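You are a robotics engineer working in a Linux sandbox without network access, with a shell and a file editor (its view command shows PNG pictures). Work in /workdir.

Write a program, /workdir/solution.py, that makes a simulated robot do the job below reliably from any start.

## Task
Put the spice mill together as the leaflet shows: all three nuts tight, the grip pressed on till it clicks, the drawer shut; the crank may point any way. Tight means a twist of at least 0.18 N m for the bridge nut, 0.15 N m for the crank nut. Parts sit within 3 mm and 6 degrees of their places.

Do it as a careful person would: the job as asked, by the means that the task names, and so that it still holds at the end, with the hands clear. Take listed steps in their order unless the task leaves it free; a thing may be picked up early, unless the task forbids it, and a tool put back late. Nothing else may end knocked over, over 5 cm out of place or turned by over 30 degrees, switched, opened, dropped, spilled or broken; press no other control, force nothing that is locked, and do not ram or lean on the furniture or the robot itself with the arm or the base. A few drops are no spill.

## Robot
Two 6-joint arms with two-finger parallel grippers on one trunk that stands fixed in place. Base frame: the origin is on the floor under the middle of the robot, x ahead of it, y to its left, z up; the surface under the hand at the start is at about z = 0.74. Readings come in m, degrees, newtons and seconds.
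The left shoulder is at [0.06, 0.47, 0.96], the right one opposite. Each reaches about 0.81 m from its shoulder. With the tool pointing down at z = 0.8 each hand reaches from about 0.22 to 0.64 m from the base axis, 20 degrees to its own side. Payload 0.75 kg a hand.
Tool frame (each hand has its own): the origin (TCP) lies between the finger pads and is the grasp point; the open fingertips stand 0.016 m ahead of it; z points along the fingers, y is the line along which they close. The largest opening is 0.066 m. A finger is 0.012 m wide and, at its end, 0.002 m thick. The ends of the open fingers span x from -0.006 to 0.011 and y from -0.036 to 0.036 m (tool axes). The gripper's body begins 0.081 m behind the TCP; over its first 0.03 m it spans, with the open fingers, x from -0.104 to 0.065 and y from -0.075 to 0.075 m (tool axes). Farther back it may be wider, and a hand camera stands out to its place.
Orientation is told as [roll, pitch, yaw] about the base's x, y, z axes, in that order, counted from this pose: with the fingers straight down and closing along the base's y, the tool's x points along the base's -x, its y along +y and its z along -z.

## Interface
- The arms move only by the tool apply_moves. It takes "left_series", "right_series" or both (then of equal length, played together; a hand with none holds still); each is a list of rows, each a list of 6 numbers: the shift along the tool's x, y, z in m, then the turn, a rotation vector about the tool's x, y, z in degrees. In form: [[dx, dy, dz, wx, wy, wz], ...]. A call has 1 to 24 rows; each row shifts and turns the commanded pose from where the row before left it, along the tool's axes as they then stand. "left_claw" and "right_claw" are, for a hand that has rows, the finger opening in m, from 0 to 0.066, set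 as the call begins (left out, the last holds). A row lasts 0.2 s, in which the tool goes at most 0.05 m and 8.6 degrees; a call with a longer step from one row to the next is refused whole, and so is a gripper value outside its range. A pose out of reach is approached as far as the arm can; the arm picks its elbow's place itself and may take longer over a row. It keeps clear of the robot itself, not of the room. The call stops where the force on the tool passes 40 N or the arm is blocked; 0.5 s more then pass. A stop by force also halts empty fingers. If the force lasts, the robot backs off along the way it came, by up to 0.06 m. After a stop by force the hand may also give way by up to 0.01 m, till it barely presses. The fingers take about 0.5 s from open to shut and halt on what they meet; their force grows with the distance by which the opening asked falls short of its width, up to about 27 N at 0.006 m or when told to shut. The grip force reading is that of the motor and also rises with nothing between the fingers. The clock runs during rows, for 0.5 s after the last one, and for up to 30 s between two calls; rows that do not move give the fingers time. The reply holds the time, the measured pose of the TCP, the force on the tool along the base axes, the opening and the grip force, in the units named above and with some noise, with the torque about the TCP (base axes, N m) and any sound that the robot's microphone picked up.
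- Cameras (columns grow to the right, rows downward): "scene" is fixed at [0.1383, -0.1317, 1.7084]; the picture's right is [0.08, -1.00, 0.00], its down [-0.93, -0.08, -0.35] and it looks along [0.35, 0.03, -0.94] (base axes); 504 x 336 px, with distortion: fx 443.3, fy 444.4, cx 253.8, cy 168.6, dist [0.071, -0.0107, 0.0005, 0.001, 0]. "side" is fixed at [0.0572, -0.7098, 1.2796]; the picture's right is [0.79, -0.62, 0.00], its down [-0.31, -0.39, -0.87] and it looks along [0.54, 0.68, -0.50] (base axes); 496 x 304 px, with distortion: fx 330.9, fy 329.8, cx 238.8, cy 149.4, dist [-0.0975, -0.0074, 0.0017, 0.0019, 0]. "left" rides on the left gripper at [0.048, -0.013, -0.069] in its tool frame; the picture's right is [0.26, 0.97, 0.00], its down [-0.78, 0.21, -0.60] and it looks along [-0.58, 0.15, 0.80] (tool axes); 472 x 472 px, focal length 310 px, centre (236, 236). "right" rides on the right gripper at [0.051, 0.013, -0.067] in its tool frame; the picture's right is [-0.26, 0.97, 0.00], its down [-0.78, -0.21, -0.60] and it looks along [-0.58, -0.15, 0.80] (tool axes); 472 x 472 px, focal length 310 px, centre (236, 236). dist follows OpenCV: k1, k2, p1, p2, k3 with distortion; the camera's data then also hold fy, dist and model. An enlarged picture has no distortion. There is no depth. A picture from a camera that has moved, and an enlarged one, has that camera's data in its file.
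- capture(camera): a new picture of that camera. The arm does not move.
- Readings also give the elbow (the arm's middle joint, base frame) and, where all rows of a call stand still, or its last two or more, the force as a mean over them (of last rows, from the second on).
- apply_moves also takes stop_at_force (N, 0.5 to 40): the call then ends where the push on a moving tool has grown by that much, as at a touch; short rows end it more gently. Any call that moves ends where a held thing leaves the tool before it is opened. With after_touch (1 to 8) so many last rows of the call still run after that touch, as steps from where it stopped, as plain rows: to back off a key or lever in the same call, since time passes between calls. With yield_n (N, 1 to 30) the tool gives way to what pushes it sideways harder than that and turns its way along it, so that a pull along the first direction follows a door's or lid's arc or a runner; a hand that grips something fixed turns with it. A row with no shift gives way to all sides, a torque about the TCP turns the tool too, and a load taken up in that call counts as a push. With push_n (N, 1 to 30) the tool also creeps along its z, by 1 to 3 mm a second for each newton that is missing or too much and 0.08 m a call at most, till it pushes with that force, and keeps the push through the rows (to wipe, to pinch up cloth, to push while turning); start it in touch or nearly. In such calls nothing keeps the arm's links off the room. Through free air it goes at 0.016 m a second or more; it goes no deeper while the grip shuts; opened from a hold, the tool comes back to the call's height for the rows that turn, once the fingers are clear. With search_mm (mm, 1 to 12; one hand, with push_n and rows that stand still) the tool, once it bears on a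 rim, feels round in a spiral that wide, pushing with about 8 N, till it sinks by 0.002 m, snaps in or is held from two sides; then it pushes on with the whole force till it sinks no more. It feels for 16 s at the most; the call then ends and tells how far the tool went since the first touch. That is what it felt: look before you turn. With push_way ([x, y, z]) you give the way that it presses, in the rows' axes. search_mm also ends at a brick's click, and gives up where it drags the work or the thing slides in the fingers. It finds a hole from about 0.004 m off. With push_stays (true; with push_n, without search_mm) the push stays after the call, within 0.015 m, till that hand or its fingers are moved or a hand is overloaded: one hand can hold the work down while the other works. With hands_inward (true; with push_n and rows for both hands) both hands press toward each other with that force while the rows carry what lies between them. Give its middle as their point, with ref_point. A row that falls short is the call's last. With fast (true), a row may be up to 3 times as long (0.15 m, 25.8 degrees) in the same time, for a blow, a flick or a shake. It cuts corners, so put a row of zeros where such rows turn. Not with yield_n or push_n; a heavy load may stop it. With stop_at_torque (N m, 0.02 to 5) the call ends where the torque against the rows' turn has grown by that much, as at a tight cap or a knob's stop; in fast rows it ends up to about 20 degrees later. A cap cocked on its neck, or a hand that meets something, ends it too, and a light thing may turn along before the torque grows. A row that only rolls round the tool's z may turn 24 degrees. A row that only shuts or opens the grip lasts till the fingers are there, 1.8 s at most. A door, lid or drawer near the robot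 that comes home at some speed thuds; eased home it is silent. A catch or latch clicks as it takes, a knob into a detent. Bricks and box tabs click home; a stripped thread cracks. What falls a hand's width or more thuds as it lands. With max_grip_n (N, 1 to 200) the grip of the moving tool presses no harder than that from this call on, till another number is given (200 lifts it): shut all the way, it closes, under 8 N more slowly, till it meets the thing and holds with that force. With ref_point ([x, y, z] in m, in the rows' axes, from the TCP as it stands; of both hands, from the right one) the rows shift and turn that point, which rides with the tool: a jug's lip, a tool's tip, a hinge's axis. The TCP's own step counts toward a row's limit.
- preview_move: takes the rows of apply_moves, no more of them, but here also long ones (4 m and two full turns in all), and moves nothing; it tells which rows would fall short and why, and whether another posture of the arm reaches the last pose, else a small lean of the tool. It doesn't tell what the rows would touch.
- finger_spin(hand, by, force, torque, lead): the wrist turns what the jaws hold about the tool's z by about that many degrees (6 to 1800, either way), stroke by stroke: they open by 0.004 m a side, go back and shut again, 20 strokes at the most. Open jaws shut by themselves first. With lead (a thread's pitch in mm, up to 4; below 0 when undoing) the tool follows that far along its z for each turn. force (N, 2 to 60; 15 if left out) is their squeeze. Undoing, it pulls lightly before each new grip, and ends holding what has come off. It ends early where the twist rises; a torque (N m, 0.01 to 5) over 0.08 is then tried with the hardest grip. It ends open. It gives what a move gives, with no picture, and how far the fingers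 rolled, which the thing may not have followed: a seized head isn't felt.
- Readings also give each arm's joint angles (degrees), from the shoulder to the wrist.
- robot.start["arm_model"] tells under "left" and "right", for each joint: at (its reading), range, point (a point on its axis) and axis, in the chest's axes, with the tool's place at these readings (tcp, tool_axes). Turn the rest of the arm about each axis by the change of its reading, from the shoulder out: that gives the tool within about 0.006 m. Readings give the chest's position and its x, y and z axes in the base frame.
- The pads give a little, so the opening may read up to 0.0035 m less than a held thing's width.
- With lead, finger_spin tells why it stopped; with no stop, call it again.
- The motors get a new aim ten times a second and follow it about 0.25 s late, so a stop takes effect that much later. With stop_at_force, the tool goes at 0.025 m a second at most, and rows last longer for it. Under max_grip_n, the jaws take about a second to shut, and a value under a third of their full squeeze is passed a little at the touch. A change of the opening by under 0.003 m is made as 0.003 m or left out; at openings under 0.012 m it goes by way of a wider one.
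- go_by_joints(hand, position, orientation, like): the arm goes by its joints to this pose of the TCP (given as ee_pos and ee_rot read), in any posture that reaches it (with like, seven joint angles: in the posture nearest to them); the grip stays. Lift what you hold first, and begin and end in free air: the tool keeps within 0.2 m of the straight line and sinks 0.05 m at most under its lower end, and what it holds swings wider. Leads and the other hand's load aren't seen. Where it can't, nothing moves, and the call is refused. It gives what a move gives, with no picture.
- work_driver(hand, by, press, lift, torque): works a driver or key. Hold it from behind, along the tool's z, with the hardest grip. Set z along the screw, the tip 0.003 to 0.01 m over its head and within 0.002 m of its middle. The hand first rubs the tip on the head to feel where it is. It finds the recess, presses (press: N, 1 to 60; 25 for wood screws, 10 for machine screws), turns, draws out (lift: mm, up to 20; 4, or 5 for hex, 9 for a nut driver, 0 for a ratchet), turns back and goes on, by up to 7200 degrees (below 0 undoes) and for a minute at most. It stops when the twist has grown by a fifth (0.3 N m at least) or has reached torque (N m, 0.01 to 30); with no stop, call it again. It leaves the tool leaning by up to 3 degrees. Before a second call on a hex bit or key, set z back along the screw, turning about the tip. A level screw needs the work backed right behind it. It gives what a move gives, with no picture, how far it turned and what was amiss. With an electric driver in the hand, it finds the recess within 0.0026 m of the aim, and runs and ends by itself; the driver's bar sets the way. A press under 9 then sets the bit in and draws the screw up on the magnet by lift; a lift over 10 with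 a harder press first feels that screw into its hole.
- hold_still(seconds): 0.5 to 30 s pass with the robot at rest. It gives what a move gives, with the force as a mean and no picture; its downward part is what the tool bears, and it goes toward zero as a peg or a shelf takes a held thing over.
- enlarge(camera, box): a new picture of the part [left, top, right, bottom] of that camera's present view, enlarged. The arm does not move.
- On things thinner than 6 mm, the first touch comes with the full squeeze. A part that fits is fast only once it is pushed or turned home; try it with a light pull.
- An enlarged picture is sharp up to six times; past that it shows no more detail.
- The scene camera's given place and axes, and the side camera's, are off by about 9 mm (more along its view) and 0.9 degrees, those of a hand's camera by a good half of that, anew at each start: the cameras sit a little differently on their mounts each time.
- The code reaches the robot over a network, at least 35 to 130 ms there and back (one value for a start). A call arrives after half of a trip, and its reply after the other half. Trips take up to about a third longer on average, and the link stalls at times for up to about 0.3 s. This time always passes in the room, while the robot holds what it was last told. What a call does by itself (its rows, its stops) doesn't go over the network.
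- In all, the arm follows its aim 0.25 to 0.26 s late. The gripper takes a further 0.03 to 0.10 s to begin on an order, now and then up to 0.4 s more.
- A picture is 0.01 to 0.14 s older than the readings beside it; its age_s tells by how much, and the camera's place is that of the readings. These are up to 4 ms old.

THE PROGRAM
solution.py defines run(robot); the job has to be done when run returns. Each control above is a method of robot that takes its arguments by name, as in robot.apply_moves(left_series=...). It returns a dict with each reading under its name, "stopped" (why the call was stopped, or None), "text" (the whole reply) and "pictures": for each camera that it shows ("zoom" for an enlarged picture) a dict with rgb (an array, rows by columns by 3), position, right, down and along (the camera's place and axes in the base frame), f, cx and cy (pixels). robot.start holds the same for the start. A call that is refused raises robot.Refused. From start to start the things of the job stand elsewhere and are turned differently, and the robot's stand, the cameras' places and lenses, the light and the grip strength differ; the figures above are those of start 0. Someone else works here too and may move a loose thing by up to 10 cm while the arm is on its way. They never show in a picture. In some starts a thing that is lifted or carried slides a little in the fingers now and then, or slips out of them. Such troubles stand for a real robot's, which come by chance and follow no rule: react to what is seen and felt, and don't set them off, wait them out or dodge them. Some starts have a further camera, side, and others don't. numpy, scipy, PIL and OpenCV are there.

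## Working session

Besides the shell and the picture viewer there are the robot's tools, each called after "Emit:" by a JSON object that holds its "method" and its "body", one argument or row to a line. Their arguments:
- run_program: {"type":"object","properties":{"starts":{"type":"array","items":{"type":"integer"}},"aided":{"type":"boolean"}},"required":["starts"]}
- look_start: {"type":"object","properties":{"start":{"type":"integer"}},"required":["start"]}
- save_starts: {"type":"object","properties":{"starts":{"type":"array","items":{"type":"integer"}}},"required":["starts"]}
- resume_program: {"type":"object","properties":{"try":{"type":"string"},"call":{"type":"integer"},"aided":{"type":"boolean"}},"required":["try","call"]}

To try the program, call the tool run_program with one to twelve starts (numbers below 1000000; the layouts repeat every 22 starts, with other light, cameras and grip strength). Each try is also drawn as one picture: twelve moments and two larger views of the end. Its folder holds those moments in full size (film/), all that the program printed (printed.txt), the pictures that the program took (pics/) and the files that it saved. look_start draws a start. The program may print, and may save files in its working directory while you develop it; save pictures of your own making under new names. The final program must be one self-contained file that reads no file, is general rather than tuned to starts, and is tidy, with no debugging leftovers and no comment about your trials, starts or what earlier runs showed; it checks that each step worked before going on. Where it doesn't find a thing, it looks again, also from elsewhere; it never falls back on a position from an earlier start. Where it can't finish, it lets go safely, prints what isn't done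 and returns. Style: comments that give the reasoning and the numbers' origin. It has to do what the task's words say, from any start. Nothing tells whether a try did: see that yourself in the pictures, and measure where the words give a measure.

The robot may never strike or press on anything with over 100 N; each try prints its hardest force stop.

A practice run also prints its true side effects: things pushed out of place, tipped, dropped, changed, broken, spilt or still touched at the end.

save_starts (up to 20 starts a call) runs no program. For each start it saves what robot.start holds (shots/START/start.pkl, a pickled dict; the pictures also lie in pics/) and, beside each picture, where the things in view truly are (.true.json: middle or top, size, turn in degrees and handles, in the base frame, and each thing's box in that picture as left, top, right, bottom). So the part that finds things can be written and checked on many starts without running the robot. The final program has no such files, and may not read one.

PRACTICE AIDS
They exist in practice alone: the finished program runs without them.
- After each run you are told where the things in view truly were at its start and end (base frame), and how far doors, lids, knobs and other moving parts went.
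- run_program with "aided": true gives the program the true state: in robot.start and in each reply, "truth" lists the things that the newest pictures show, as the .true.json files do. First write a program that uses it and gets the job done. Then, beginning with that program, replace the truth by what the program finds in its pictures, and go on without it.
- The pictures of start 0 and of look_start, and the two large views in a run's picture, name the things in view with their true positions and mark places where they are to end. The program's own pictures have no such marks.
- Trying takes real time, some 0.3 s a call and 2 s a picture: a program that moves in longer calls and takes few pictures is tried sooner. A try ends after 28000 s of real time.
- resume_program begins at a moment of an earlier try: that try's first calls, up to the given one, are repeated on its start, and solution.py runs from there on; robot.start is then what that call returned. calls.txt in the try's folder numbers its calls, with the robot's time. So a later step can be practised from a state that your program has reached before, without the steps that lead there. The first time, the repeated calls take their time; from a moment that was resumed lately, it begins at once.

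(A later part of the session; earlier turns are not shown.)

```bash
cd /workdir; cat src/50_survey.py src/60_job.py
```

```text
# ---------------------------------------------------------------------------------------------------------------
# Searching a whole picture: colour proposes places, the edge fit confirms them
# ---------------------------------------------------------------------------------------------------------------

TABLE_Z, TABLE_EDGE = 740, 200      # in the base frame; the stand's plate comes up to that edge

# Tints as log(red / green), log(blue / green) and log(brightness), each less the mat's, and their spreads.
# Taken against the mat they hardly depend on the light or the camera.
WOOD, BLACK = ((0.39, -0.28, -0.1), (0.12, 0.14, 0.6)), ((0.13, 0.12, -0.65), (0.09, 0.09, 0.4))
STEEL = (0.08, 0.08, -0.4), (0.09, 0.09, 0.8)
TINTS = {'mill': ((0.41, -0.12, -0.5), (0.12, 0.1, 0.5)), 'block': WOOD, 'drawer': WOOD, 'grip': WOOD,
         'hopper': ((0.7, -0.63, -0.9), (0.22, 0.35, 0.7)), 'crank': ((1.0, 0.02, -0.3), (0.3, 0.18, 0.7)),
         'nut': ((0.3, -0.75, 0), (0.17, 0.3, 0.8)), 'ring': STEEL, 'spindle': STEEL, 'bridge': BLACK, 'cap': BLACK}
# After how many degrees an upright thing looks the same again, and in what steps its heading is tried.
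TURNS = {'mill': (360, 12), 'block': (90, 10), 'drawer': (360, 10), 'bridge': (180, 6), 'crank': (360, 8),
         'grip': (1, 20), 'cap': (60, 20), 'hopper': (1, 15), 'ring': (1, 20), 'nut': (1, 20), 'spindle': (1, 5)}
# The tilts (about y, then about x) in which a thing can lie: the faces of its convex hull that are under its
# weight.  The first is how it is best taken from.
RESTS = {'mill': [(0, 0)], 'block': [(0, 0)], 'spindle': [(95.4, 0)], 'grip': [(75.2, 0), (0, 0)],
         'drawer': [(0, 0), (180, 0), (90, 0), (0, 90), (0, -90)], 'bridge': [(0, 0), (0, 90)],
         'crank': [(0, 0), (170, 0), (0, 90), (0, -90)], 'ring': [(0, 0), (90, 0), (180, 0)],
         'hopper': [(0, 0), (78.4, 0), (180, 0)], 'nut': [(0, 0), (44, 0), (90, 0), (180, 0)],
         'cap': [(0, 0), (38, 0), (90, 0), (180, 0)]}
LEAFLET_LEAN = turn(1, 30)


def resting(kind, pitch, roll):
    """A thing so tilted on the table, its middle over the origin."""
    shape, M = SHAPES[kind], turn(1, pitch) @ turn(0, roll)
    return shift(*-apply(M, shape.middle)[:2], -apply(M, shape.points)[:, 2].min()) @ M


def period(kind, M):
    """After how many degrees about the vertical a thing at a pose looks the same again."""
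    return TURNS[kind][0] if abs(M[2, 2]) > 0.9 else 360


def overview(robot, corners):
    """One sharp picture without distortion of the scene within some corners (base frame), joined from enlargements."""
    lens = robot.start['pictures']['scene']
    p = apply(inv(camera_pose(lens)), corners)
    p = p[:, :2] / p[:, 2:]
    r2, (k1, k2) = (p ** 2).sum(1, keepdims=True), lens.get('dist', (0, 0))[:2]
    u = p * (1 + k1 * r2 + k2 * r2 ** 2) * lens['f'] + (lens['cx'], lens['cy'])
    wanted = cv2.convexHull(u.astype(np.float32))
    size = np.array(lens['rgb'].shape[1::-1])
    tile = size // 4                    # four times enlarged, a pixel is about 0.7 mm
    last = np.clip(u.max(0) - tile, 0, size - tile)
    first = np.clip(u.min(0), 0, last)
    counts = np.ceil((last - first) / (tile - 8)).astype(int) + 1
    tiles = []
    for x in np.linspace(first[0], last[0], counts[0]).astype(int):
        for y in np.linspace(first[1], last[1], counts[1]).astype(int):
            if cv2.intersectConvexConvex(wanted, np.float32(oblong(x, x + tile[0], y, y + tile[1])))[0] > 0:
                box = [int(v) for v in (x, y, x + tile[0], y + tile[1])]
                tiles.append(robot.enlarge(camera='scene', box=box)['pictures']['zoom'])
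    f = tiles[0]['f']
    spans = np.array([[(np.array(corner) - (t['cx'], t['cy'])) * f / t['f']
                       for corner in ((0, 0), t['rgb'].shape[1::-1])] for t in tiles])
    origin = spans[:, 0].min(0)
    size = tuple(int(v) for v in spans[:, 1].max(0) - origin)
    total, weight = 0, 1e-6
    for t, span in zip(tiles, spans):
        k = f / t['f']
        to_whole = np.c_[np.eye(2) * k, span[0] - origin + (k - 1) / 2]
        inside = np.pad(np.ones(np.subtract(t['rgb'].shape[:2], 2), np.uint8), 1)
        share = cv2.warpAffine(cv2.distanceTransform(inside, cv2.DIST_C, 3), to_whole, size)[..., None]
        total = total + share * cv2.warpAffine(t['rgb'], to_whole, size, flags=cv2.INTER_CUBIC)
        weight = weight + share
    return dict(tiles[0], rgb=(total / weight).astype(np.uint8), cx=-origin[0], cy=-origin[1])


class Tints:
    """A view's colours as tints against the mat, at half its size."""

    def __init__(self, view, area):
        self.view = view
        log = np.log(view.image[::2, ::2] + 4)
        tint = np.stack([log[..., 0] - log[..., 1], log[..., 2] - log[..., 1], log.mean(2)], -1)
        rows, columns = np.indices(tint.shape[:2])
        x, y, _ = np.moveaxis(self.ground(np.stack([columns, rows], -1), 0), -1, 0)
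        self.inside = (x > area[0]) & (x < area[1]) & (y > area[2]) & (y < area[3]) & (tint[..., 2] > 2.2)
        green = self.inside & (tint[..., 0] + tint[..., 1] < -0.1)
        self.tint = tint - (np.median(tint[green], 0) if green.any() else 0)
        self.mat = np.exp(-0.5 * ((self.tint[..., :2] / 0.07) ** 2).sum(2))

    def ground(self, u, z):
        """Where the rays through some pixels meet the height z."""
        view = self.view
        rays = np.concatenate([(2 * u - view.centre) / view.f, np.ones_like(u[..., :1])], -1) @ view.camera[:3, :3].T
        return view.camera[:3, 3] + rays * (z - view.camera[2, 3]) / np.minimum(rays[..., 2:], -1e-3)

    def likeness(self, kind):
        middle, spread = TINTS[kind]
        return np.exp(-0.5 * (((self.tint - middle) / spread) ** 2).sum(2)) * (1 - self.mat)

    def covered(self, things):
        mask = np.zeros(self.mat.shape, np.uint8)
        for shape, M in things:
            for triangle in np.int32(self.view.pixels(apply(M, shape.points)).clip(-9999, 9999) / 2)[shape.triangles]:
                cv2.fillConvexPoly(mask, triangle, 1)
        return mask > 0

    def belief(self, kind, found, others):
        """Rates a fit from 0 to 1: by its edges, the colour within them, and a change of colour outside."""
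        likeness, free = self.likeness(kind), ~self.covered([*others, *self.view.blockers])
        whole = self.covered([(SHAPES[kind], found.pose)])
        around = (cv2.dilate(whole.view(np.uint8), np.ones((9, 9))) > 0) & ~whole & free
        if (whole & free).sum() < 0.45 * whole.sum() or not around.any():
            return 0.0
        inside, outside = likeness[whole & free].mean(), likeness[around].mean()
        return found.score * float(np.clip((inside - outside) / (0.12 if TINTS[kind] is STEEL else 0.25), 0, 1))

    def blobs(self, kind, others):
        """Pixels where the colour suggests a thing of a kind, the likeliest first."""
        scale = self.view.f / 2 / norm(self.ground(self.view.size / 4, 0) - self.view.camera[:3, 3])
        blur = np.clip(0.35 * min(SHAPES[kind].radius, 20 if kind == 'spindle' else 999) * scale, 2, 30)
        likeness = (self.likeness(kind) * ~self.covered([*others, *self.view.blockers])).astype(np.float32)
        blobs = (cv2.GaussianBlur(likeness, (0, 0), blur) - cv2.GaussianBlur(likeness, (0, 0), 2.5 * blur)) * self.inside
        while blobs.max() > 0.02:
            u = cv2.minMaxLoc(blobs)[3]
            cv2.circle(blobs, u, int(3 * blur), 0, -1)
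            yield np.array(u, float)

    def search(self, kind, others, sigma, rests=1, blanks=()):
        """The likeliest thing of a kind on the table, in one of its first rests and not at a blank; and the belief."""
        shape, view, best = SHAPES[kind], self.view, (0.0, None)
        for rest in (resting(kind, *tilts) for tilts in RESTS[kind][:rests]):
            height, headings = apply(rest, shape.middle)[2], range(0, period(kind, rest), TURNS[kind][1])
            for u in islice(self.blobs(kind, others), 4 + 30 // len(headings)):
                x, y, _ = self.ground(u, height)
                reach = 8 + (0.8 if kind == 'spindle' else 0.3) * shape.radius
                slid = [view.slide(shape, shift(x, y) @ turn(2, a) @ rest, reach, others) for a in headings]
                belief = 0
                for match, M in sorted(slid, key=lambda s: -s[0])[:2]:
                    at = apply(M, shape.middle)
                    if match > 0.1 and all(norm((at - blank)[:2]) > 12 for blank in blanks):
                        # Sliding goes across the view; back along the ray, the thing is on the table again.
                        thing = Thing(kind, shift(*(self.ground(view.pixels(at) / 2, height) - at)) @ M)
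                        found = fit([(view, shape, np.eye(4))], thing.pose, thing.pose, sigma, shift(*thing.middle), others)
                        thing.slide_to(found.pose)
                        belief = max(belief, self.belief(kind, found, others))
                        best = max(best, (belief, thing), key=lambda b: b[0])
                if belief > 0.7:
                    break
        return best

    def leaflet(self):
        """The leaflet stands behind the mill and faces it; it is matched by its outline alone."""
        view, shape = self.view, SHAPES['leaflet']
        slid = [view.slide(shape, shift(160, y) @ turn(2, a) @ LEAFLET_LEAN, 80, step=4)
                for a in range(-30, 31, 2) for y in (-100, 0, 100)]
        fits = []
        for _, M in sorted(slid, key=lambda s: -s[0])[:4]:
            M = shift(*self.ground(view.pixels(M[:3, 3]) / 2, 0) - M[:3, 3]) @ M
            fits.append(fit([(view, shape, np.eye(4))], M, M, (30, 30, 3, 0.5, 1, 5), pose(None, M[:3, 3]),
                            reaches=(24, 16, 10, 6, 4, 3, 2)))
        return max(fits, key=lambda f: f.score)
# ---------------------------------------------------------------------------------------------------------------
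# Knowing where things are, and getting about among them
# ---------------------------------------------------------------------------------------------------------------

PARKED = {'left': np.array([20, -20, 97, 0, 100, 0.0]), 'right': np.array([-20, -20, 97, 0, 100, 0.0])}
MIDDLE = np.array([0, 0, TOP])          # of the mill


class Cell:
    """The two arms and the things on the table."""

    def __init__(self, robot):
        self.robot = robot
        self.arms = [Arm(robot, side) for side in SHOULDERS]
        self.mill, self.stand = Thing('mill', np.eye(4)), Thing('stand', np.eye(4))
        self.things = [self.mill, self.stand]
        self.sightings = []
        self.blanks = []        # places where a part seemed to be, but a close look found none
        self.begun = False      # once the hands are at work, a part may have fallen over

    def other(self, arm):
        return self.arms[arm is self.arms[0]]

    def room(self, *without):
        return Room([t for t in self.things if t not in without])

    def scenery(self, *without):
        return [(t.shape, t.pose) for t in self.things if t.shape and t not in without]

    # ----- calibration -----

    def find_mill(self):
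        """Finds the mill in the overview, and so where the robot and the scene camera stand in its frame."""
        x0, x1, y0, y1 = area = (300, 720, -300, 300)       # where both arms can work on it
        picture = overview(self.robot, level(oblong(x0 - 100, x1 + 100, y0 - 100, y1 + 100), TABLE_Z))
        view = View(picture, shift(z=-TABLE_Z) @ camera_pose(picture))
        belief, mill = Tints(view, area).search('mill', [], (8, 8, 8, 0.5, 0.5, 6))
        if belief < 0.45:
            raise Trouble('the mill was not found')
        self.things, self.sightings = [self.mill, self.stand], []
        found = locate(view, mill.shape, mill.pose, (8, 8, 8, 0.5, 0.5, 6), reach=8)
        self.scene = inv(found.pose) @ view.camera
        self.base = shift(z=-TABLE_Z) @ turn(2, -heading(found.pose[:2, 0])) @ shift(*-found.pose[:2, 3])
        # The mat around the mill, as far as a hand could get at a part on it: x0, x1, y0, y1.
        self.area = (TABLE_EDGE - 10 - found.pose[0, 3], 260, -470, 470)
        self.unknowns = np.zeros(28)
        self.solve()

    def solve(self):
        """Fits the robot's place, and each arm's joint offsets and tool offset, to all sightings of the mill."""
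        def adopt(x):
            self.stand.pose = shift(*x[:3]) @ turn(2, x[3]) @ self.base
            for i, arm in enumerate(self.arms):
                arm.base = self.stand.pose
                arm.offsets, arm.tool = x[4 + 12 * i:10 + 12 * i], from_vector(x[10 + 12 * i:16 + 12 * i])

        def errors(x):
            adopt(x)
            frame = shift(*MIDDLE)
            rest = [root @ to_vector(inv(frame) @ arm.pose_at(q) @ mill @ frame) for arm, q, mill, root in self.sightings]
            spread = np.r_[25, 25, 3, 1, np.tile([1, 1.5, 2, 3, 3, 3, 2, 2, 2, 0.5, 0.5, 0.5], 2)]
            return np.concatenate([*rest, x / spread])

        self.unknowns = least_squares(errors, self.unknowns, loss='soft_l1', f_scale=2, xtol=1e-4).x
        adopt(self.unknowns)

    def see_mill(self, arm, sigma=(3, 3, 3, 0.7, 0.7, 0.7), view=None):
        """Where the mill is by this arm's reckoning, here and now; None if it is not made out."""
        view = view or arm.look()
        frame = shift(*MIDDLE)
        found = locate(view, self.mill.shape, np.eye(4), sigma, frame, self.scenery(self.mill))
        if found.score < 0.5 or found.count < 60:
            return None
        # What the arm's model leaves unexplained, 0.5 mm and 0.15 degrees, bounds the worth of a sighting.
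        spread = np.linalg.inv(found.weight + 1e-6 * np.eye(6)) + np.diag(np.repeat([0.5, 0.15], 3) ** 2)
        root = np.linalg.cholesky(np.linalg.inv(spread)).T
        self.sightings.append((arm, view.joints, inv(arm.pose_at(view.joints)) @ found.pose, root))
        return found.pose

    def calibrate(self, arm):
        """Looks at the mill in postures that differ in every joint."""
        outward = heading(-arm.shoulder)
        # The fingers stand out best against the plain mat.
        for x, y in ((-150, 100), (-120, 220), (-60, 300), (-180, 20)):
            self.travel(arm, lean((x, y * np.sign(arm.shoulder[1]), 300), outward, 0))
            if arm.find_eye() > 0.6:
                break
        else:
            raise Trouble(f'the {arm.side} camera did not make out its fingers')
        seen = 0
        for tilt, aside, twist, distance in ((25, 0, 0, 190), (40, 30, 0, 170), (10, 35, 25, 170), (5, 0, -30, 150),
                                             (20, -35, -20, 170), (40, -30, 15, 160), (45, 0, 0, 150), (25, 0, 0, 130)):
            # The camera sees best what lies a little above the fingers' line.
            poses = [lean(MIDDLE, outward + aside * k, tilt + more) @ turn(2, twist * k) @ shift(30, 0, -distance - back)
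                     for more, back, k in ((0, 0, 1), (8, 20, 1), (15, 40, 0.8), (20, 80, 0.6), (25, 120, 0.5))]
            poses = [P for P in poses if arm.margin(P) > 0 and self.room().clearance(P, OPEN) > 25]
            if poses:
                self.travel(arm, shift(z=15) @ poses[0])
                arm.line(poses[0])
                if self.see_mill(arm, (20, 20, 15, 3, 3, 3) if seen < 3 else (6, 6, 6, 1.5, 1.5, 1.5)) is not None:
                    seen += 1
                    self.solve()
        if seen < 4:
            raise Trouble(f'the {arm.side} camera did not make out the mill')

    # ----- finding the parts -----

    def outlook(self, arm, point, *without):
        """A pose from which the hand's camera sees a point on the table and what lies around it, or None."""
        room, scenery = self.room(), self.scenery(*without)
        for distance, tilt in ((240, 10), (240, 25), (240, 40), (300, 25), (300, 40)):
            for aside in (0, -25, 25, -50, 50):
                P = lean(point, heading(point - arm.shoulder) + aside, tilt) @ shift(20, 0, -distance)
                if (arm.margin(P) > 0 and room.clearance(P, OPEN) > 25
                        and not View(arm.lens, P @ arm.eye).hidden(point[None], scenery).any()):
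                    return P

    def views(self, by_hand):
        """Views of the mat: the scene camera's first, then the hands' of what that one sees worst."""
        for arm in self.arms:
            self.park(arm)
        yield View(overview(self.robot, apply(inv(self.base), level(oblong(*self.area), 0))), self.scene)
        for arm in self.arms if by_hand else ():
            side = np.sign(arm.shoulder[1])
            for x, y in ((85, 20), (-130, 40), (20, 130), (-190, 280), (90, 300)):
                P = self.outlook(arm, np.array([x, side * y, 15]))
                if P is not None:
                    self.travel(arm, P, OPEN)
                    yield arm.look()
            self.park(arm)

    def missing(self):
        kinds = list(LOOSE)
        for thing in self.things:
            if thing.kind in kinds:
                kinds.remove(thing.kind)
        return kinds

    def survey(self, by_hand=True):
        """Looks for all things whose place isn't known."""
        for view in self.views(by_hand):
            tints = Tints(view, self.area)
            if not any(t.kind == 'leaflet' for t in self.things):
                found = tints.leaflet()
                if found.score > 0.7 and found.count > 80:
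                    self.things.append(Thing('leaflet', found.pose))
            for kind in self.missing():
                thing = self.find(tints, kind)
                if thing:
                    self.things.append(thing)
            if not self.missing():
                break

    def find(self, tints, kind):
        """A thing of a kind in a view, or None.  The spindle stands in its block till it is taken."""
        for block in (t for t in self.things if (t.kind, kind) == ('block', 'spindle')):
            thing = Thing(kind, block.pose @ shift(z=18))
            if not self.begun or locate(tints.view, thing.shape, thing.pose, (1.5, 1.5, 1, 0.5, 0.5, 0.1)).score > 0.4:
                return thing
        if self.begun or kind != 'spindle':
            belief, thing = tints.search(kind, self.scenery(), (4, 4, 2, 0.5, 0.5, 8), None if self.begun else 1,
                                         [point for k, point in self.blanks if k == kind])
            print('survey', kind, round(belief, 2), thing and to_vector(thing.pose))
            if belief > 0.3:
                thing.sure = kind == 'block' or not self.begun
                return thing

    def inspect(self, thing, arms=None):
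        """Finds from close by on which side a part lies."""
        for arm in sorted(arms or self.arms, key=lambda arm: norm(arm.shoulder - thing.middle)):
            P = self.outlook(arm, thing.middle, thing)
            if P is not None:
                self.park(self.other(arm))
                self.travel(arm, P, OPEN)
                view = arm.look(thing.middle, 2 * thing.shape.radius + 90)
                tints = Tints(view, self.area)
                belief, seen = tints.search(thing.kind, self.scenery(thing), (4, 4, 1.5, 0.5, 0.5, 8), None)
                print('inspect', thing.kind, round(belief, 2), seen and to_vector(seen.pose))
                if belief < 0.3:
                    self.blanks.append((thing.kind, thing.middle))
                    raise Trouble(f'the {thing.kind} is not where it seemed to be', thing)
                thing.pose = seen.pose
                break
        thing.sure = True

    def forget(self, thing):
        """A part is not where it was thought to be; the spindle may have been moved with its block."""
        self.things = [t for t in self.things if t is not thing and (thing.kind, t.kind) != ('spindle', 'block')]

    def loose(self, kind):
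        """The loose things of a kind."""
        if kind in self.missing():
            self.survey()
        things = [t for t in self.things if t.kind == kind and t.loose]
        if not things:
            self.blanks = []
            raise Trouble(f'the {kind} was not found')
        for thing in things:
            if not thing.sure:
                self.inspect(thing)
        return things

    # ----- getting about -----

    def raised(self, arm, P, height):
        """A pose higher up, drawn in toward the shoulder as far as the reach asks."""
        inward = (arm.shoulder - P[:3, 3]) * (1, 1, 0)
        for share in np.arange(0, 0.3, 0.02):
            higher = shift(*inward * share + (0, 0, height)) @ P
            if arm.margin(higher) > -3:
                break
        return higher

    def travel(self, arm, P, claw=None):
        """Takes the hand, and what it holds, to a pose over all that is in the way."""
        room, start = self.room(*[arm.held[0]] if arm.held else []), arm.pose
        claw = None if arm.held else claw
        opening = max(arm.width, claw or 0)

        def clearance(M):
            if arm.held is None:
                return room.clearance(M, opening)
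            load = apply(M @ arm.held[1], arm.held[0].shape.points)
            return min(room.clearance(M, opening), room.distance(load), load[:, 2].min())

        def shortfall(route):
            stops, worst = [arm.joints, *route], 0
            for a, b in zip(stops, stops[1:]):
                for t in np.linspace(0, 1, int(abs(b - a).max() / 2) + 2)[1:]:
                    M = arm.pose_at(a + (b - a) * t)
                    # The arm strays the more, the farther it is from either end.
                    wanted = min(25, *(c + 0.2 * norm(M[:3, 3] - end[:3, 3]) for c, end in ends))
                    worst = max(worst, wanted - clearance(M))
            return worst

        ends, best = [(clearance(M), M) for M in (start, P)], None
        for height in (0, 60, 110, 160, 210, 260, 310):
            route = [arm.joints_for(self.raised(arm, M, height - M[2, 3])) for M in (start, P) if height > M[2, 3] + 15]
            route.append(arm.joints_for(P))
            short = shortfall(route)
            if best is None or short < best[0]:
                best = short, route
            if short < 2:
                break
        for q in best[1]:
            if not arm.swing(q, claw):
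                raise Trouble(f'the {arm.side} arm was stopped on its way: {arm.reply["stopped"]}')

    def park(self, arm):
        if abs(arm.joints - PARKED[arm.side]).max() > 6:
            self.travel(arm, arm.pose_at(PARKED[arm.side]))
```

```bash
cd /workdir; cat src/70_handle.py
```

```text
# ---------------------------------------------------------------------------------------------------------------
# Choosing grasps, picking a part up and setting it down
# ---------------------------------------------------------------------------------------------------------------

APPROACH = 55       # the hand comes in along its fingers from this far, where its camera sees all of a part


class Hold:
    """An arm and a grasp that can take or leave a part at a pose, and how awkward that is."""

    def __init__(self, cost, arm, grasp, M, stroke=0):
        self.cost, self.arm, self.grasp, self.pose, self.stroke = cost, arm, grasp, M, stroke
        self.retries = 1


def effort(*holds):
    """How awkward some holds with one grasp are together."""
    return holds[0].grasp.cost + sum(hold.cost for hold in holds)


def feasible(holds):
    return sorted((hold for hold in holds if hold.cost < np.inf), key=effort)


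def spins(kind):
    """The turns about a part's own axis that leave it as it is."""
    return range(0, 360, {'drawer': 360, 'crank': 360, 'bridge': 180, 'cap': 60}.get(kind, 10))


def easiest(arm, grasp, room, opening, options):
    """The least awkward of some options (the part's pose, the tool's path), by joint margins and clearance."""
    rated = []
    for M, path in options:
        q = arm.joints_for(path[0])
        if (q > LOWEST).all() and (q < HIGHEST).all():
            margin = min(arm.margin(P) for P in path)
            if margin > -2:
                slope = abs(path[0][2, 1])
                rated.append((max(0, 1 - margin / 12) + (abs(q[3]) + abs(q[5])) / 300 + 2 * slope, M, path))
    best = Hold(np.inf, arm, grasp, None)
    for cost, M, path in sorted(rated, key=lambda r: r[0]):
        crowding = 0
        for P in path:
            if cost + crowding < best.cost:
                clear = room.clearance(P, opening)
                crowding = max(crowding, 2 * max(0, 1 - clear / 12) ** 2 if clear > 2.5 else np.inf)
        if cost + crowding < best.cost:
            best = Hold(cost + crowding, arm, grasp, M)
    return best


def hold_on_table(arm, grasp, kind, M, room, roll=0.3):
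    """The jaws close about level: roll is the sine of their greatest slope."""
    options = []
    for spin in spins(kind):
        P = M @ turn(2, spin) @ grasp.pose
        if abs(P[2, 1]) < roll and P[2, 2] < -0.3:
            path = [P, P @ shift(z=-18), P @ shift(z=-APPROACH), shift(z=25) @ P @ shift(z=-30)]
            options.append((M @ turn(2, spin), path))
    return easiest(arm, grasp, room, grasp.opening, options)


def hold_on_mill(goals, way_out, arm, grasp, room):
    """The part comes to one of its goals against way_out, a shift; the hand leaves along its fingers."""
    options = [(goal, [goal @ grasp.pose, goal @ grasp.pose @ shift(z=-25),
                       *(shift(*np.multiply(way_out, k)) @ goal @ grasp.pose for k in (0.25, 0.5, 1))]) for goal in goals]
    return easiest(arm, grasp, room, min(grasp.width + 8, OPEN), options)


# A nut on its thread is held this much nearer the fingertips than it is carried, which keeps them 6 mm off its seat.
SHALLOW = shift(z=-4.5)


def hold_for_turning(seat, arm, grasp, room):
    """The longest stroke about a nut's axis, up to 144 degrees; the pose is the nut's where the stroke begins."""
    def free(angle):
        path = [seat @ turn(2, angle) @ shift(z=height) @ grasp.pose @ SHALLOW for height in (0, 10, 22)]
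        return all(arm.margin(P) > 0 for P in path) and all(room.clearance(P, grasp.opening) > 3.5 for P in path)

    angles = heading(seat[:3, 3] - arm.shoulder) + np.arange(-120, 121, 6)
    angles = np.array([a for a in angles if free(a)])
    run = max(np.split(angles, np.flatnonzero(np.diff(angles) > 7) + 1), key=len)
    stroke = min(6 * (len(run) - 1), 144)
    if stroke < 36:
        return Hold(np.inf, arm, grasp, None)
    return Hold(200 / stroke - 1, arm, grasp, seat @ turn(2, run.mean() + stroke / 2), stroke)


class Handler(Cell):
    def takes(self, kind, M, room, grasps):
        return (hold_on_table(arm, grasp, kind, M, room) for grasp in grasps for arm in self.arms)

    def plan(self, thing, leave):
        """The legs (a hold to take, a hold to leave) that bring a part to the mill: one, or two by way of the table.

        leave(arm, grasp, room) gives the hold at the mill.  The legs come with their cost.
        """
        room, kind = self.room(thing), thing.kind
        takes = list(self.takes(kind, thing.pose, room, grasps_for(kind)))
        leaves = [leave(take.arm, take.grasp, room) for take in takes]
        direct = min(zip(takes, leaves), key=lambda leg: effort(*leg))
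        best, takes, leaves = [direct], feasible(takes)[:4], feasible(leaves)[:5]
        if not leaves:
            raise Trouble(f'no hand can bring the {kind} to its place')
        # A second leg takes a minute and is one more chance to slip, so it has to be clearly easier.
        limit = effort(*direct) - (9 if kind == 'spindle' else 2)
        takes = takes or feasible(self.takes(kind, thing.pose, room, rough_grasps(kind)))[:6]
        if takes and limit > effort(takes[0]) + effort(leaves[0]):
            for M in self.free_places(thing, RESTS[kind][0], takes[0].arm, leaves[0].arm):
                first = min(((h, hold_on_table(h.arm, h.grasp, kind, M, room)) for h in takes),
                            key=lambda leg: effort(*leg))
                if effort(*first) + effort(leaves[0]) < limit:
                    second = min(((hold_on_table(h.arm, h.grasp, kind, M, room), h) for h in leaves),
                                 key=lambda leg: effort(*leg))
                    if effort(*first) + effort(*second) < limit:
                        best, limit = [first, second], effort(*first) + effort(*second) - 0.3
        return sum(effort(*leg) + 2 for leg in best), best

    def lane(self):
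        """What the drawer and the hand that brings it pass through."""
        return [Thing('lane', np.eye(4))] if any(t.kind == 'drawer' and t.loose for t in self.things) else []

    def free_places(self, thing, tilts, *arms, spots=8):
        """Poses of a tilted part on free patches of the mat; first those that are roomy and that the arms reach well."""
        room, rest = self.room(thing, self.stand), resting(thing.kind, *tilts)
        room += Room(self.lane() if thing.kind != 'drawer' else [])
        rated = []
        for p in (np.array([x, y, 5.0]) for x in range(-290, 60, 25) for y in range(-325, 326, 25)):
            spare = room.distance(p[None], 99) - min(thing.shape.radius, 45)
            ahead = apply(inv(self.stand.pose), p)[0] - TABLE_EDGE - thing.shape.radius
            if spare > 12 and ahead > 45:
                reach = max(abs(norm((p - arm.shoulder)[:2]) - 450) for arm in arms)
                rated.append((reach + 3 * max(45 - spare, 0) + max(110 - ahead, 0), *p[:2]))
        poses = [shift(x, y) @ turn(2, a) @ rest for _, x, y in sorted(rated)[:spots]
                 for a in range(0, period(thing.kind, rest), 20)]
        return [M for M in poses if room.distance(apply(M, thing.shape.points)) > 12]

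    def see_lying(self, arm, thing, spread):
        """Looks at a part on the table.  Gives its pose by this arm's reckoning, here and now."""
        view = arm.look(thing.middle, 2.2 * thing.shape.radius + 4 * spread)
        sigma = (spread, spread, 1.5, 0.5, 0.5, spread if period(thing.kind, thing.pose) > 1 else 0.1)
        found = locate(view, thing.shape, thing.pose, sigma, others=self.scenery(thing))
        if found.score < 0.33:
            raise Trouble(f'the {thing.kind} is not where it was', thing)
        thing.slide_to(found.pose)
        return found.pose

    def see_held(self, arm):
        """Measures how the part sits in the fingers."""
        thing, held = arm.held
        view = arm.look(apply(arm.pose @ held, thing.shape.middle), 2.3 * thing.shape.radius)
        pads, others = arm.pose @ shift(z=PAD), self.scenery(thing)
        # Between the pads it can slide, and turn about the line along which they close, far more than otherwise.
        found = locate(view, thing.shape, arm.pose @ held, (2, 0.7, 2, 2, 5, 2), pads, others)
        if found.score < 0.45:
            guesses = [pads @ turn(1, a) @ inv(pads) @ arm.pose @ held for a in range(-36, 37, 6)]
            wider = locate(view, thing.shape, arm.pose @ held, (5, 1, 5, 2, 25, 2), pads, others, guesses, keep=3)
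            found = wider if wider.score > found.score + 0.08 else found
        if found.score > 0.25:
            arm.held = thing, inv(arm.pose) @ found.pose

    def pick(self, thing, hold):
        arm, grasp = hold.arm, hold.grasp
        self.park(self.other(arm))
        thing.pose = hold.pose
        self.travel(arm, shift(z=12) @ thing.pose @ grasp.pose @ shift(z=-APPROACH), OPEN)
        arm.line(thing.pose @ grasp.pose @ shift(z=-APPROACH))
        arm.line(self.see_lying(arm, thing, 6) @ grasp.pose @ shift(z=-28), 8)
        M = self.see_lying(arm, thing, 1.5)
        P = M @ grasp.pose
        arm.settle(P @ shift(z=-22), 1.2, 3, 5)
        arm.line(P @ shift(z=-9), 3, grasp.opening)
        arm.settle(P, 0.8, 1, 2)
        print('before', gap(P, arm.pose))
        if norm(gap(P, arm.pose)[:3]) > 5:
            raise Trouble(f'the hand did not get to the {thing.kind}', thing)
        arm.jaws(0, max_grip_n=200)
        print('width', arm.width, gap(P, arm.pose))
        if not max(grasp.width - 4.5, 0.5 * grasp.width) < arm.width < grasp.width + 3:
            raise Trouble(f'the fingers missed the {thing.kind}', thing)
        arm.held, arm.hold, self.begun = (thing, inv(arm.pose) @ M), hold, True
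        if Room([self.stand]).distance(apply(shift(z=35) @ M, thing.shape.points)) < 10:
            arm.line(arm.pose @ shift(z=-45), 5)        # out from under the stand's plate
        self.lift(arm, 30)
        self.see_held(arm)

    def lift(self, arm, height):
        """Goes straight up.  The shoulder's friction first swallows some 15 mm, so it goes in stages and steers."""
        start = arm.pose
        for _ in range(int(height / 10) + 4):
            left = height - (arm.pose - start)[2, 3]
            if left < 4:
                break
            arm.line(shift(z=height - left + 14) @ start, 4)

    def lower(self, arm, P, free=0.0, step=4.0, feel=4.0, axis=None):
        """Lowers the hand to a pose, or till it bears on something.  Gives the height left.

        It steers down to the height free above the pose.  Where a rim holds it up, it feels round in
        spirals up to feel wide, also turning a little about an upright axis.
        """
        lag, width = 0.0, 2.5
        while True:
            start = arm.pose
            way = gap(start, P)
            left, stuck = -way[2], arm.bearing or lag > 30
            if left < 1.2 or (stuck and (left < 3 or width > feel)):
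                return left
            if stuck:
                a = np.arange(1, 25) * np.pi / 4
                r = width * np.minimum(a / 12, np.minimum(1, (a[-1] - a) / 2))
                about = start if axis is None else axis
                about, twist = shift(*about[:3, 3]), r * np.sin(a / 3) * (0 if axis is None else 0.5)
                arm.follow([shift(x + way[0], y + way[1]) @ about @ turn(2, t) @ inv(about) @ start
                            for x, y, t in zip(r * np.cos(a), r * np.sin(a), twist)])
                sunk = (start - arm.pose)[2, 3]
                lag, width = lag - sunk, 2.5 if sunk > 3 else width + 1.5
                print('    wiggle', gap(P, arm.pose), round(lag, 1), arm.force)
                continue
            # Steering a part that is caught would only wind the arm up.
            way *= 1 if left > free and lag < 5 else 0
            way[2] = -min(step if lag < 5 else 3, left + 0.5)
            arm.line(moved(start, way), step / 2.5)
            lag = max(lag - way[2] - (start - arm.pose)[2, 3], 0)
            print('    sink', gap(P, arm.pose), round(lag, 1), arm.force)

    def let_go(self, arm, opening):
        thing, held = arm.held
        arm.ease()
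        thing.pose, arm.held = arm.pose @ held, None
        arm.jaws(opening)
        self.withdraw(arm)

    def withdraw(self, arm):
        arm.line(shift(z=12) @ arm.pose @ shift(z=-45), 6)

    def set_down(self, hold):
        """Leaves the held part on the table.  One that can't be left in its first rest falls into some rest."""
        arm = hold.arm
        thing = arm.held[0]
        self.travel(arm, shift(z=40) @ hold.pose @ inv(arm.held[1]))
        arm.line(shift(z=18) @ hold.pose @ inv(arm.held[1]), 6)
        self.see_held(arm)
        self.lower(arm, hold.pose @ inv(arm.held[1]), feel=0)
        self.let_go(arm, hold.grasp.opening)
        thing.pose = shift(*(thing.pose - hold.pose)[:2, 3]) @ hold.pose
        thing.sure = abs(slant(hold.pose) - RESTS[thing.kind][0][0]) < 1
```

```bash
cd /workdir; cat src/75_clear.py
```

```text
# ---------------------------------------------------------------------------------------------------------------
# Parts that are in the way, have fallen over, or lie where no hand can take them
# ---------------------------------------------------------------------------------------------------------------

SHOVE = 54          # the longest push between two looks: a pushed part soon veers off


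def pushed(thing, start, direction, radius):
    """The poses of a part, each 2 mm, as a round peg goes against it in a straight line.

    The part slides and turns as the table's friction, spread evenly under it, lets it; the peg slips along it
    where it would have to push more than 25 degrees off the edge's normal.
    """
    hull = cv2.convexHull(np.float32(apply(thing.pose, thing.shape.points)[:, :2]))[:, 0]
    edge = level(np.vstack([np.linspace(a, b, int(norm(b - a)) + 2)[1:] for a, b in zip(hull, np.roll(hull, 1, 0))]), 0)
    spread, M = 0.5 * ((edge - edge.mean(0)) ** 2).sum(1).mean(), np.eye(4)
    for step in count():
        peg, points = start + 2 * step * direction, apply(M, edge)
        contact, middle = points[norm(points - peg, axis=1).argmin()], points.mean(0)
        if norm(contact - peg) < radius:
            lever = np.cross((0, 0, 1), contact - middle)
            give, normal = np.eye(3) + np.outer(lever, lever) / spread, (contact - peg) / norm(contact - peg)
            angle = np.clip(wrap(heading(np.linalg.solve(give, direction)) - heading(normal)), -25, 25)
            force = apply(turn(2, angle), normal)
            force *= (radius - norm(contact - peg)) / max(normal @ give @ force, 0.5)
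            M = shift(*middle + force) @ turn(2, np.degrees(lever @ force / spread)) @ shift(*-middle) @ M
        yield M @ thing.pose


class Porter(Handler):
    def within_reach(self, kind, M, room, limit=np.inf):
        return any(effort(hold) < limit for hold in self.takes(kind, M, room, rough_grasps(kind)))

    def leave_on_table(self, thing, takes):
        """One of some holds, and a hold that leaves the part on a free patch, as near to its first rest as can be."""
        kind, room = thing.kind, self.room(thing)
        for more in (0, 25, 40, 55, 70, 90):
            pitch = RESTS[kind][0][0]
            pitch = abs(pitch - more)
            sides = {(pitch, 0), (-pitch, 0), (0, pitch), (0, -pitch)} if len(spins(kind)) < 3 else [(pitch, 0)]
            legs = [(take, hold_on_table(take.arm, take.grasp, kind, M, room, 0.75 if more else 0.3))
                    for tilts in sides for M in self.free_places(thing, tilts, takes[0].arm, *self.arms, spots=4)
                    for take in takes]
            best = min(legs, key=lambda leg: effort(*leg), default=None)
            if best and effort(*best) < np.inf:
                return best

    def put_aside(self, thing):
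        """Moves a part to a free patch; tells whether there was a way to."""
        def awkward(take):
            # A hand tilts by some 55 degrees; a grasp farther than that from the part's top can't set it upright.
            return effort(take) + max(125 - slant(take.grasp.pose), 0) / 10 * (RESTS[thing.kind][0][0] == 0)

        takes = feasible(self.takes(thing.kind, thing.pose, self.room(thing), rough_grasps(thing.kind)))
        leg = takes and self.leave_on_table(thing, sorted(takes, key=awkward)[:5])
        if leg:
            self.carry(thing, *leg)
        return bool(leg)

    def carry(self, thing, take, leave):
        print('CARRY', thing.kind, take.arm.side, round(take.cost, 1), round(leave.cost, 1), to_vector(take.grasp.pose), to_vector(leave.pose))
        self.pick(thing, take)
        self.set_down(leave)

    def put_down(self, arm):
        """Empties a hand."""
        thing, held = arm.held
        grasp = Grasp(inv(held), arm.hold.grasp.width, arm.hold.grasp.opening, 0)
        leg = self.leave_on_table(thing, [Hold(0, arm, grasp, None)])
        if leg is None:
            raise Trouble(f'there is no place to put the {thing.kind} down')
        self.set_down(leg[1])

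    def pushes(self, thing, arms):
        """The straight pushes that one of the arms can give a part: length, hold, direction, the part's poses.

        The peg is the shut fingertips, or the cone of the held spindle, which reaches behind the mill and farther out.
        """
        held = arms[0].held
        if held:
            radius, tool = 13 if thing.middle[2] > 9 else 7, inv(held[1])
            styles = [shift(z=16) @ turn(1, -a) @ turn(2, -heading(tool[:2, 2])) @ tool for a in (0, 12, 24, 36)]
        else:
            radius, styles = 5, [lean((0, 0, 7), 0, tilt) @ shift(z=-16) for tilt in (10, 25, 40, 50, 57)]
        room, part = self.room(thing, *held[:1] if held else ()), Room([thing])
        middle = thing.middle * (1, 1, 0)
        for angle in range(0, 360, 15):
            along, across = turn(2, angle)[:3, :2].T
            half = abs((apply(thing.pose, thing.shape.points) - middle) @ across).max()
            for aside in (0, -0.75 * half, 0.75 * half) if half > 25 else (0,):
                start = middle + aside * across
                while part.distance(start[None] + (0, 0, 8)) < radius + 9:
                    start = start - 2 * along
                hold = self.hold_for_pushing(start, along * SHOVE, radius, styles, room, arms, part)
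                if hold.cost < np.inf:
                    poses = list(islice(pushed(thing, start, along, radius), 100))
                    for length in (24, 38, SHOVE, 80, 110, 140, 170, 198):
                        end = self.hold_for_pushing(start + along * length, 0 * along, radius, styles, room, arms, Room([]))
                        if end.cost == np.inf or any(room.distance(apply(M, thing.shape.points)) < 1
                                                     for M in poses[length // 2:max(length // 2 - 16, 8):-4]):
                            break
                        yield length, hold, along, poses

    def plan_push(self, thing, goal_room, arms):
        """The shortest push after which a hand can take a part, or else one that brings it nearer and into the open."""
        def remoteness(M):
            p = apply(M, thing.shape.middle)
            return min(abs(norm((p - arm.shoulder)[:2]) - 450) for arm in self.arms) - goal_room.distance(p[None], 60)

        pushes = sorted(self.pushes(thing, arms), key=lambda push: push[0] + 25 * push[1].cost)
        for length, hold, along, poses in pushes:
            if any(effort(take) < 2.5 for take in self.takes(thing.kind, poses[length // 2], goal_room, grasps_for(thing.kind))):
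                break
        else:
            gains = [remoteness(thing.pose) - remoteness(poses[length // 2]) - length / 8 for length, _, _, poses in pushes]
            if max(gains, default=0) <= 0:
                return None
            length, hold, along, poses = pushes[np.argmax(gains)]
        return hold, along * min(length, SHOVE), poses[min(length, SHOVE) // 2]

    def hold_for_pushing(self, start, way, radius, styles, room, arms, part):
        pegs = np.array([start + way * k + (0, 0, z) for k in (0, 0.5, 1) for z in (12, 30)])
        holds = [Hold(np.inf, None, None, None)]
        for arm in arms if room.distance(pegs) > radius + 3 else ():
            opening = arm.width if arm.held else 0
            tools = [shift(*start) @ turn(2, heading(start - arm.shoulder) + aside) @ style
                     for style in styles for aside in (0, -12, 12, -25, 25, -40, 40, -65, 65, -90, 90)]
            options = [(P, [P, shift(*way) @ P, shift(*way / 2) @ P, shift(z=35) @ P]) for P in tools
                       if arm.margin(P) > 0 and part.clearance(P, opening) > 2.5]
            holds.append(easiest(arm, None, room, opening, options))
        return min(holds, key=lambda hold: hold.cost)

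    def nudge(self, thing, goal_room, arms):
        """Pushes a part toward a place where a hand can take it; tells whether there was a way to."""
        push = self.plan_push(thing, goal_room, arms)
        if push:
            self.shove(thing, *push)
        return bool(push)

    def shove(self, thing, hold, way, expected):
        arm, before = hold.arm, thing.middle
        print('SHOVE', thing.kind, arm.side, round(hold.cost, 1), to_vector(hold.pose), way, to_vector(expected))
        self.park(self.other(arm))
        self.travel(arm, shift(z=45) @ hold.pose, OPEN)
        arm.line(shift(z=35) @ hold.pose, 6)
        P = shift(*apply(self.see_lying(arm, thing, 4), thing.shape.middle) - before) @ hold.pose
        if not arm.held:
            arm.jaws(0)
        self.lower(arm, P, feel=0, step=6)
        # Where the shoulder has to rise on the way, its friction is taken up first, or the peg would drag.
        for _ in range(6 if (arm.joints_for(shift(*way) @ P) - arm.joints)[1] < -0.3 else 0):
            if (arm.pose - P)[2, 3] < 2:
                arm.line(shift(z=3.5) @ arm.pose, 3)
        for share in np.linspace(0, 1, int(norm(way) / 5) + 1)[1:]:
            arm.line(shift(*way * share) @ P, 2.5)
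            print('    shove', gap(shift(*way * share) @ P, arm.pose), arm.force)
            if norm(gap(shift(*way * share) @ P, arm.pose)[:2]) > 8:
                break
        arm.line(shift(*-6 * way / norm(way)) @ arm.pose, 3)
        self.lift(arm, 35)
        thing.pose, self.begun = expected, True
        self.inspect(thing, [arm])

    def free(self, thing):
        """Does one thing that makes a part easier to take: moves it, moves a neighbour, or pushes it."""
        neighbours = [t for t in self.movable() if t is not thing and norm(t.middle - thing.middle) < 160]
        if not (self.put_aside(thing)
                or any(self.within_reach(thing.kind, thing.pose, self.room(thing, t)) and self.put_aside(t)
                       for t in neighbours)
                or self.nudge(thing, self.room(thing), self.arms)):
            raise Trouble(f'no hand can get at the {thing.kind}', thing)

    def movable(self):
        """The parts that may be put elsewhere for the time being."""
        return [t for t in self.things if t.loose and t.kind not in ('block', 'spindle')]

    def stranded(self):
        """The parts that no hand could take once the mill is built up."""
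        room = Room([t for t in self.things if not t.loose or t.kind == 'block'] + [Thing('assembly', np.eye(4))])
        return [t for t in self.movable() if not self.within_reach(t.kind, t.pose, room, 3.5)]

    def bring_near(self, arms):
        """Moves or pushes the stranded parts, as far as there is a way to."""
        for thing in self.stranded():
            for _ in range(7):
                room = self.room(thing, *self.loose('spindle')) + Room([Thing('assembly', np.eye(4))])
                if not ((arms[0].held is None and self.put_aside(thing)) or self.nudge(thing, room, arms)):
                    break
                if thing not in self.stranded():
                    break

    def fetch(self, kind, leave):
        """Gets a part into a hand that can bring it to the mill; gives the hold for that."""
        for arm in self.arms:
            if arm.held:
                thing, old = arm.held[0], arm.hold
                # After a failure the same grasp gets one more try, as the part now sits in it.
                if thing.kind == kind and old.retries:
                    hold = leave(arm, old.grasp, self.room(thing))
                    old.retries -= 1
                    if hold.cost < np.inf:
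                        return hold
                self.put_down(arm)
        for _ in range(8):
            plans = [(*self.plan(thing, leave), thing) for thing in self.loose(kind)]
            cost, legs, thing = min(plans, key=lambda plan: plan[0])
            if cost < np.inf:
                break
            self.free(thing)
        else:
            raise Trouble(f'no way was found to bring the {kind} to the mill')
        print('PLAN', thing.kind, *[f'{a.arm.side} {a.cost:.1f} {b.cost:.1f} {a.grasp.pose[:3, 3]} {180 - slant(a.grasp.pose):.0f} {to_vector(b.pose)}' for a, b in legs])
        take, hold = legs[-1]
        if len(legs) > 1:
            self.carry(thing, *legs[0])
            take.pose = shift(*(thing.pose - legs[0][1].pose)[:2, 3]) @ take.pose
        self.pick(thing, take)
        return hold
```

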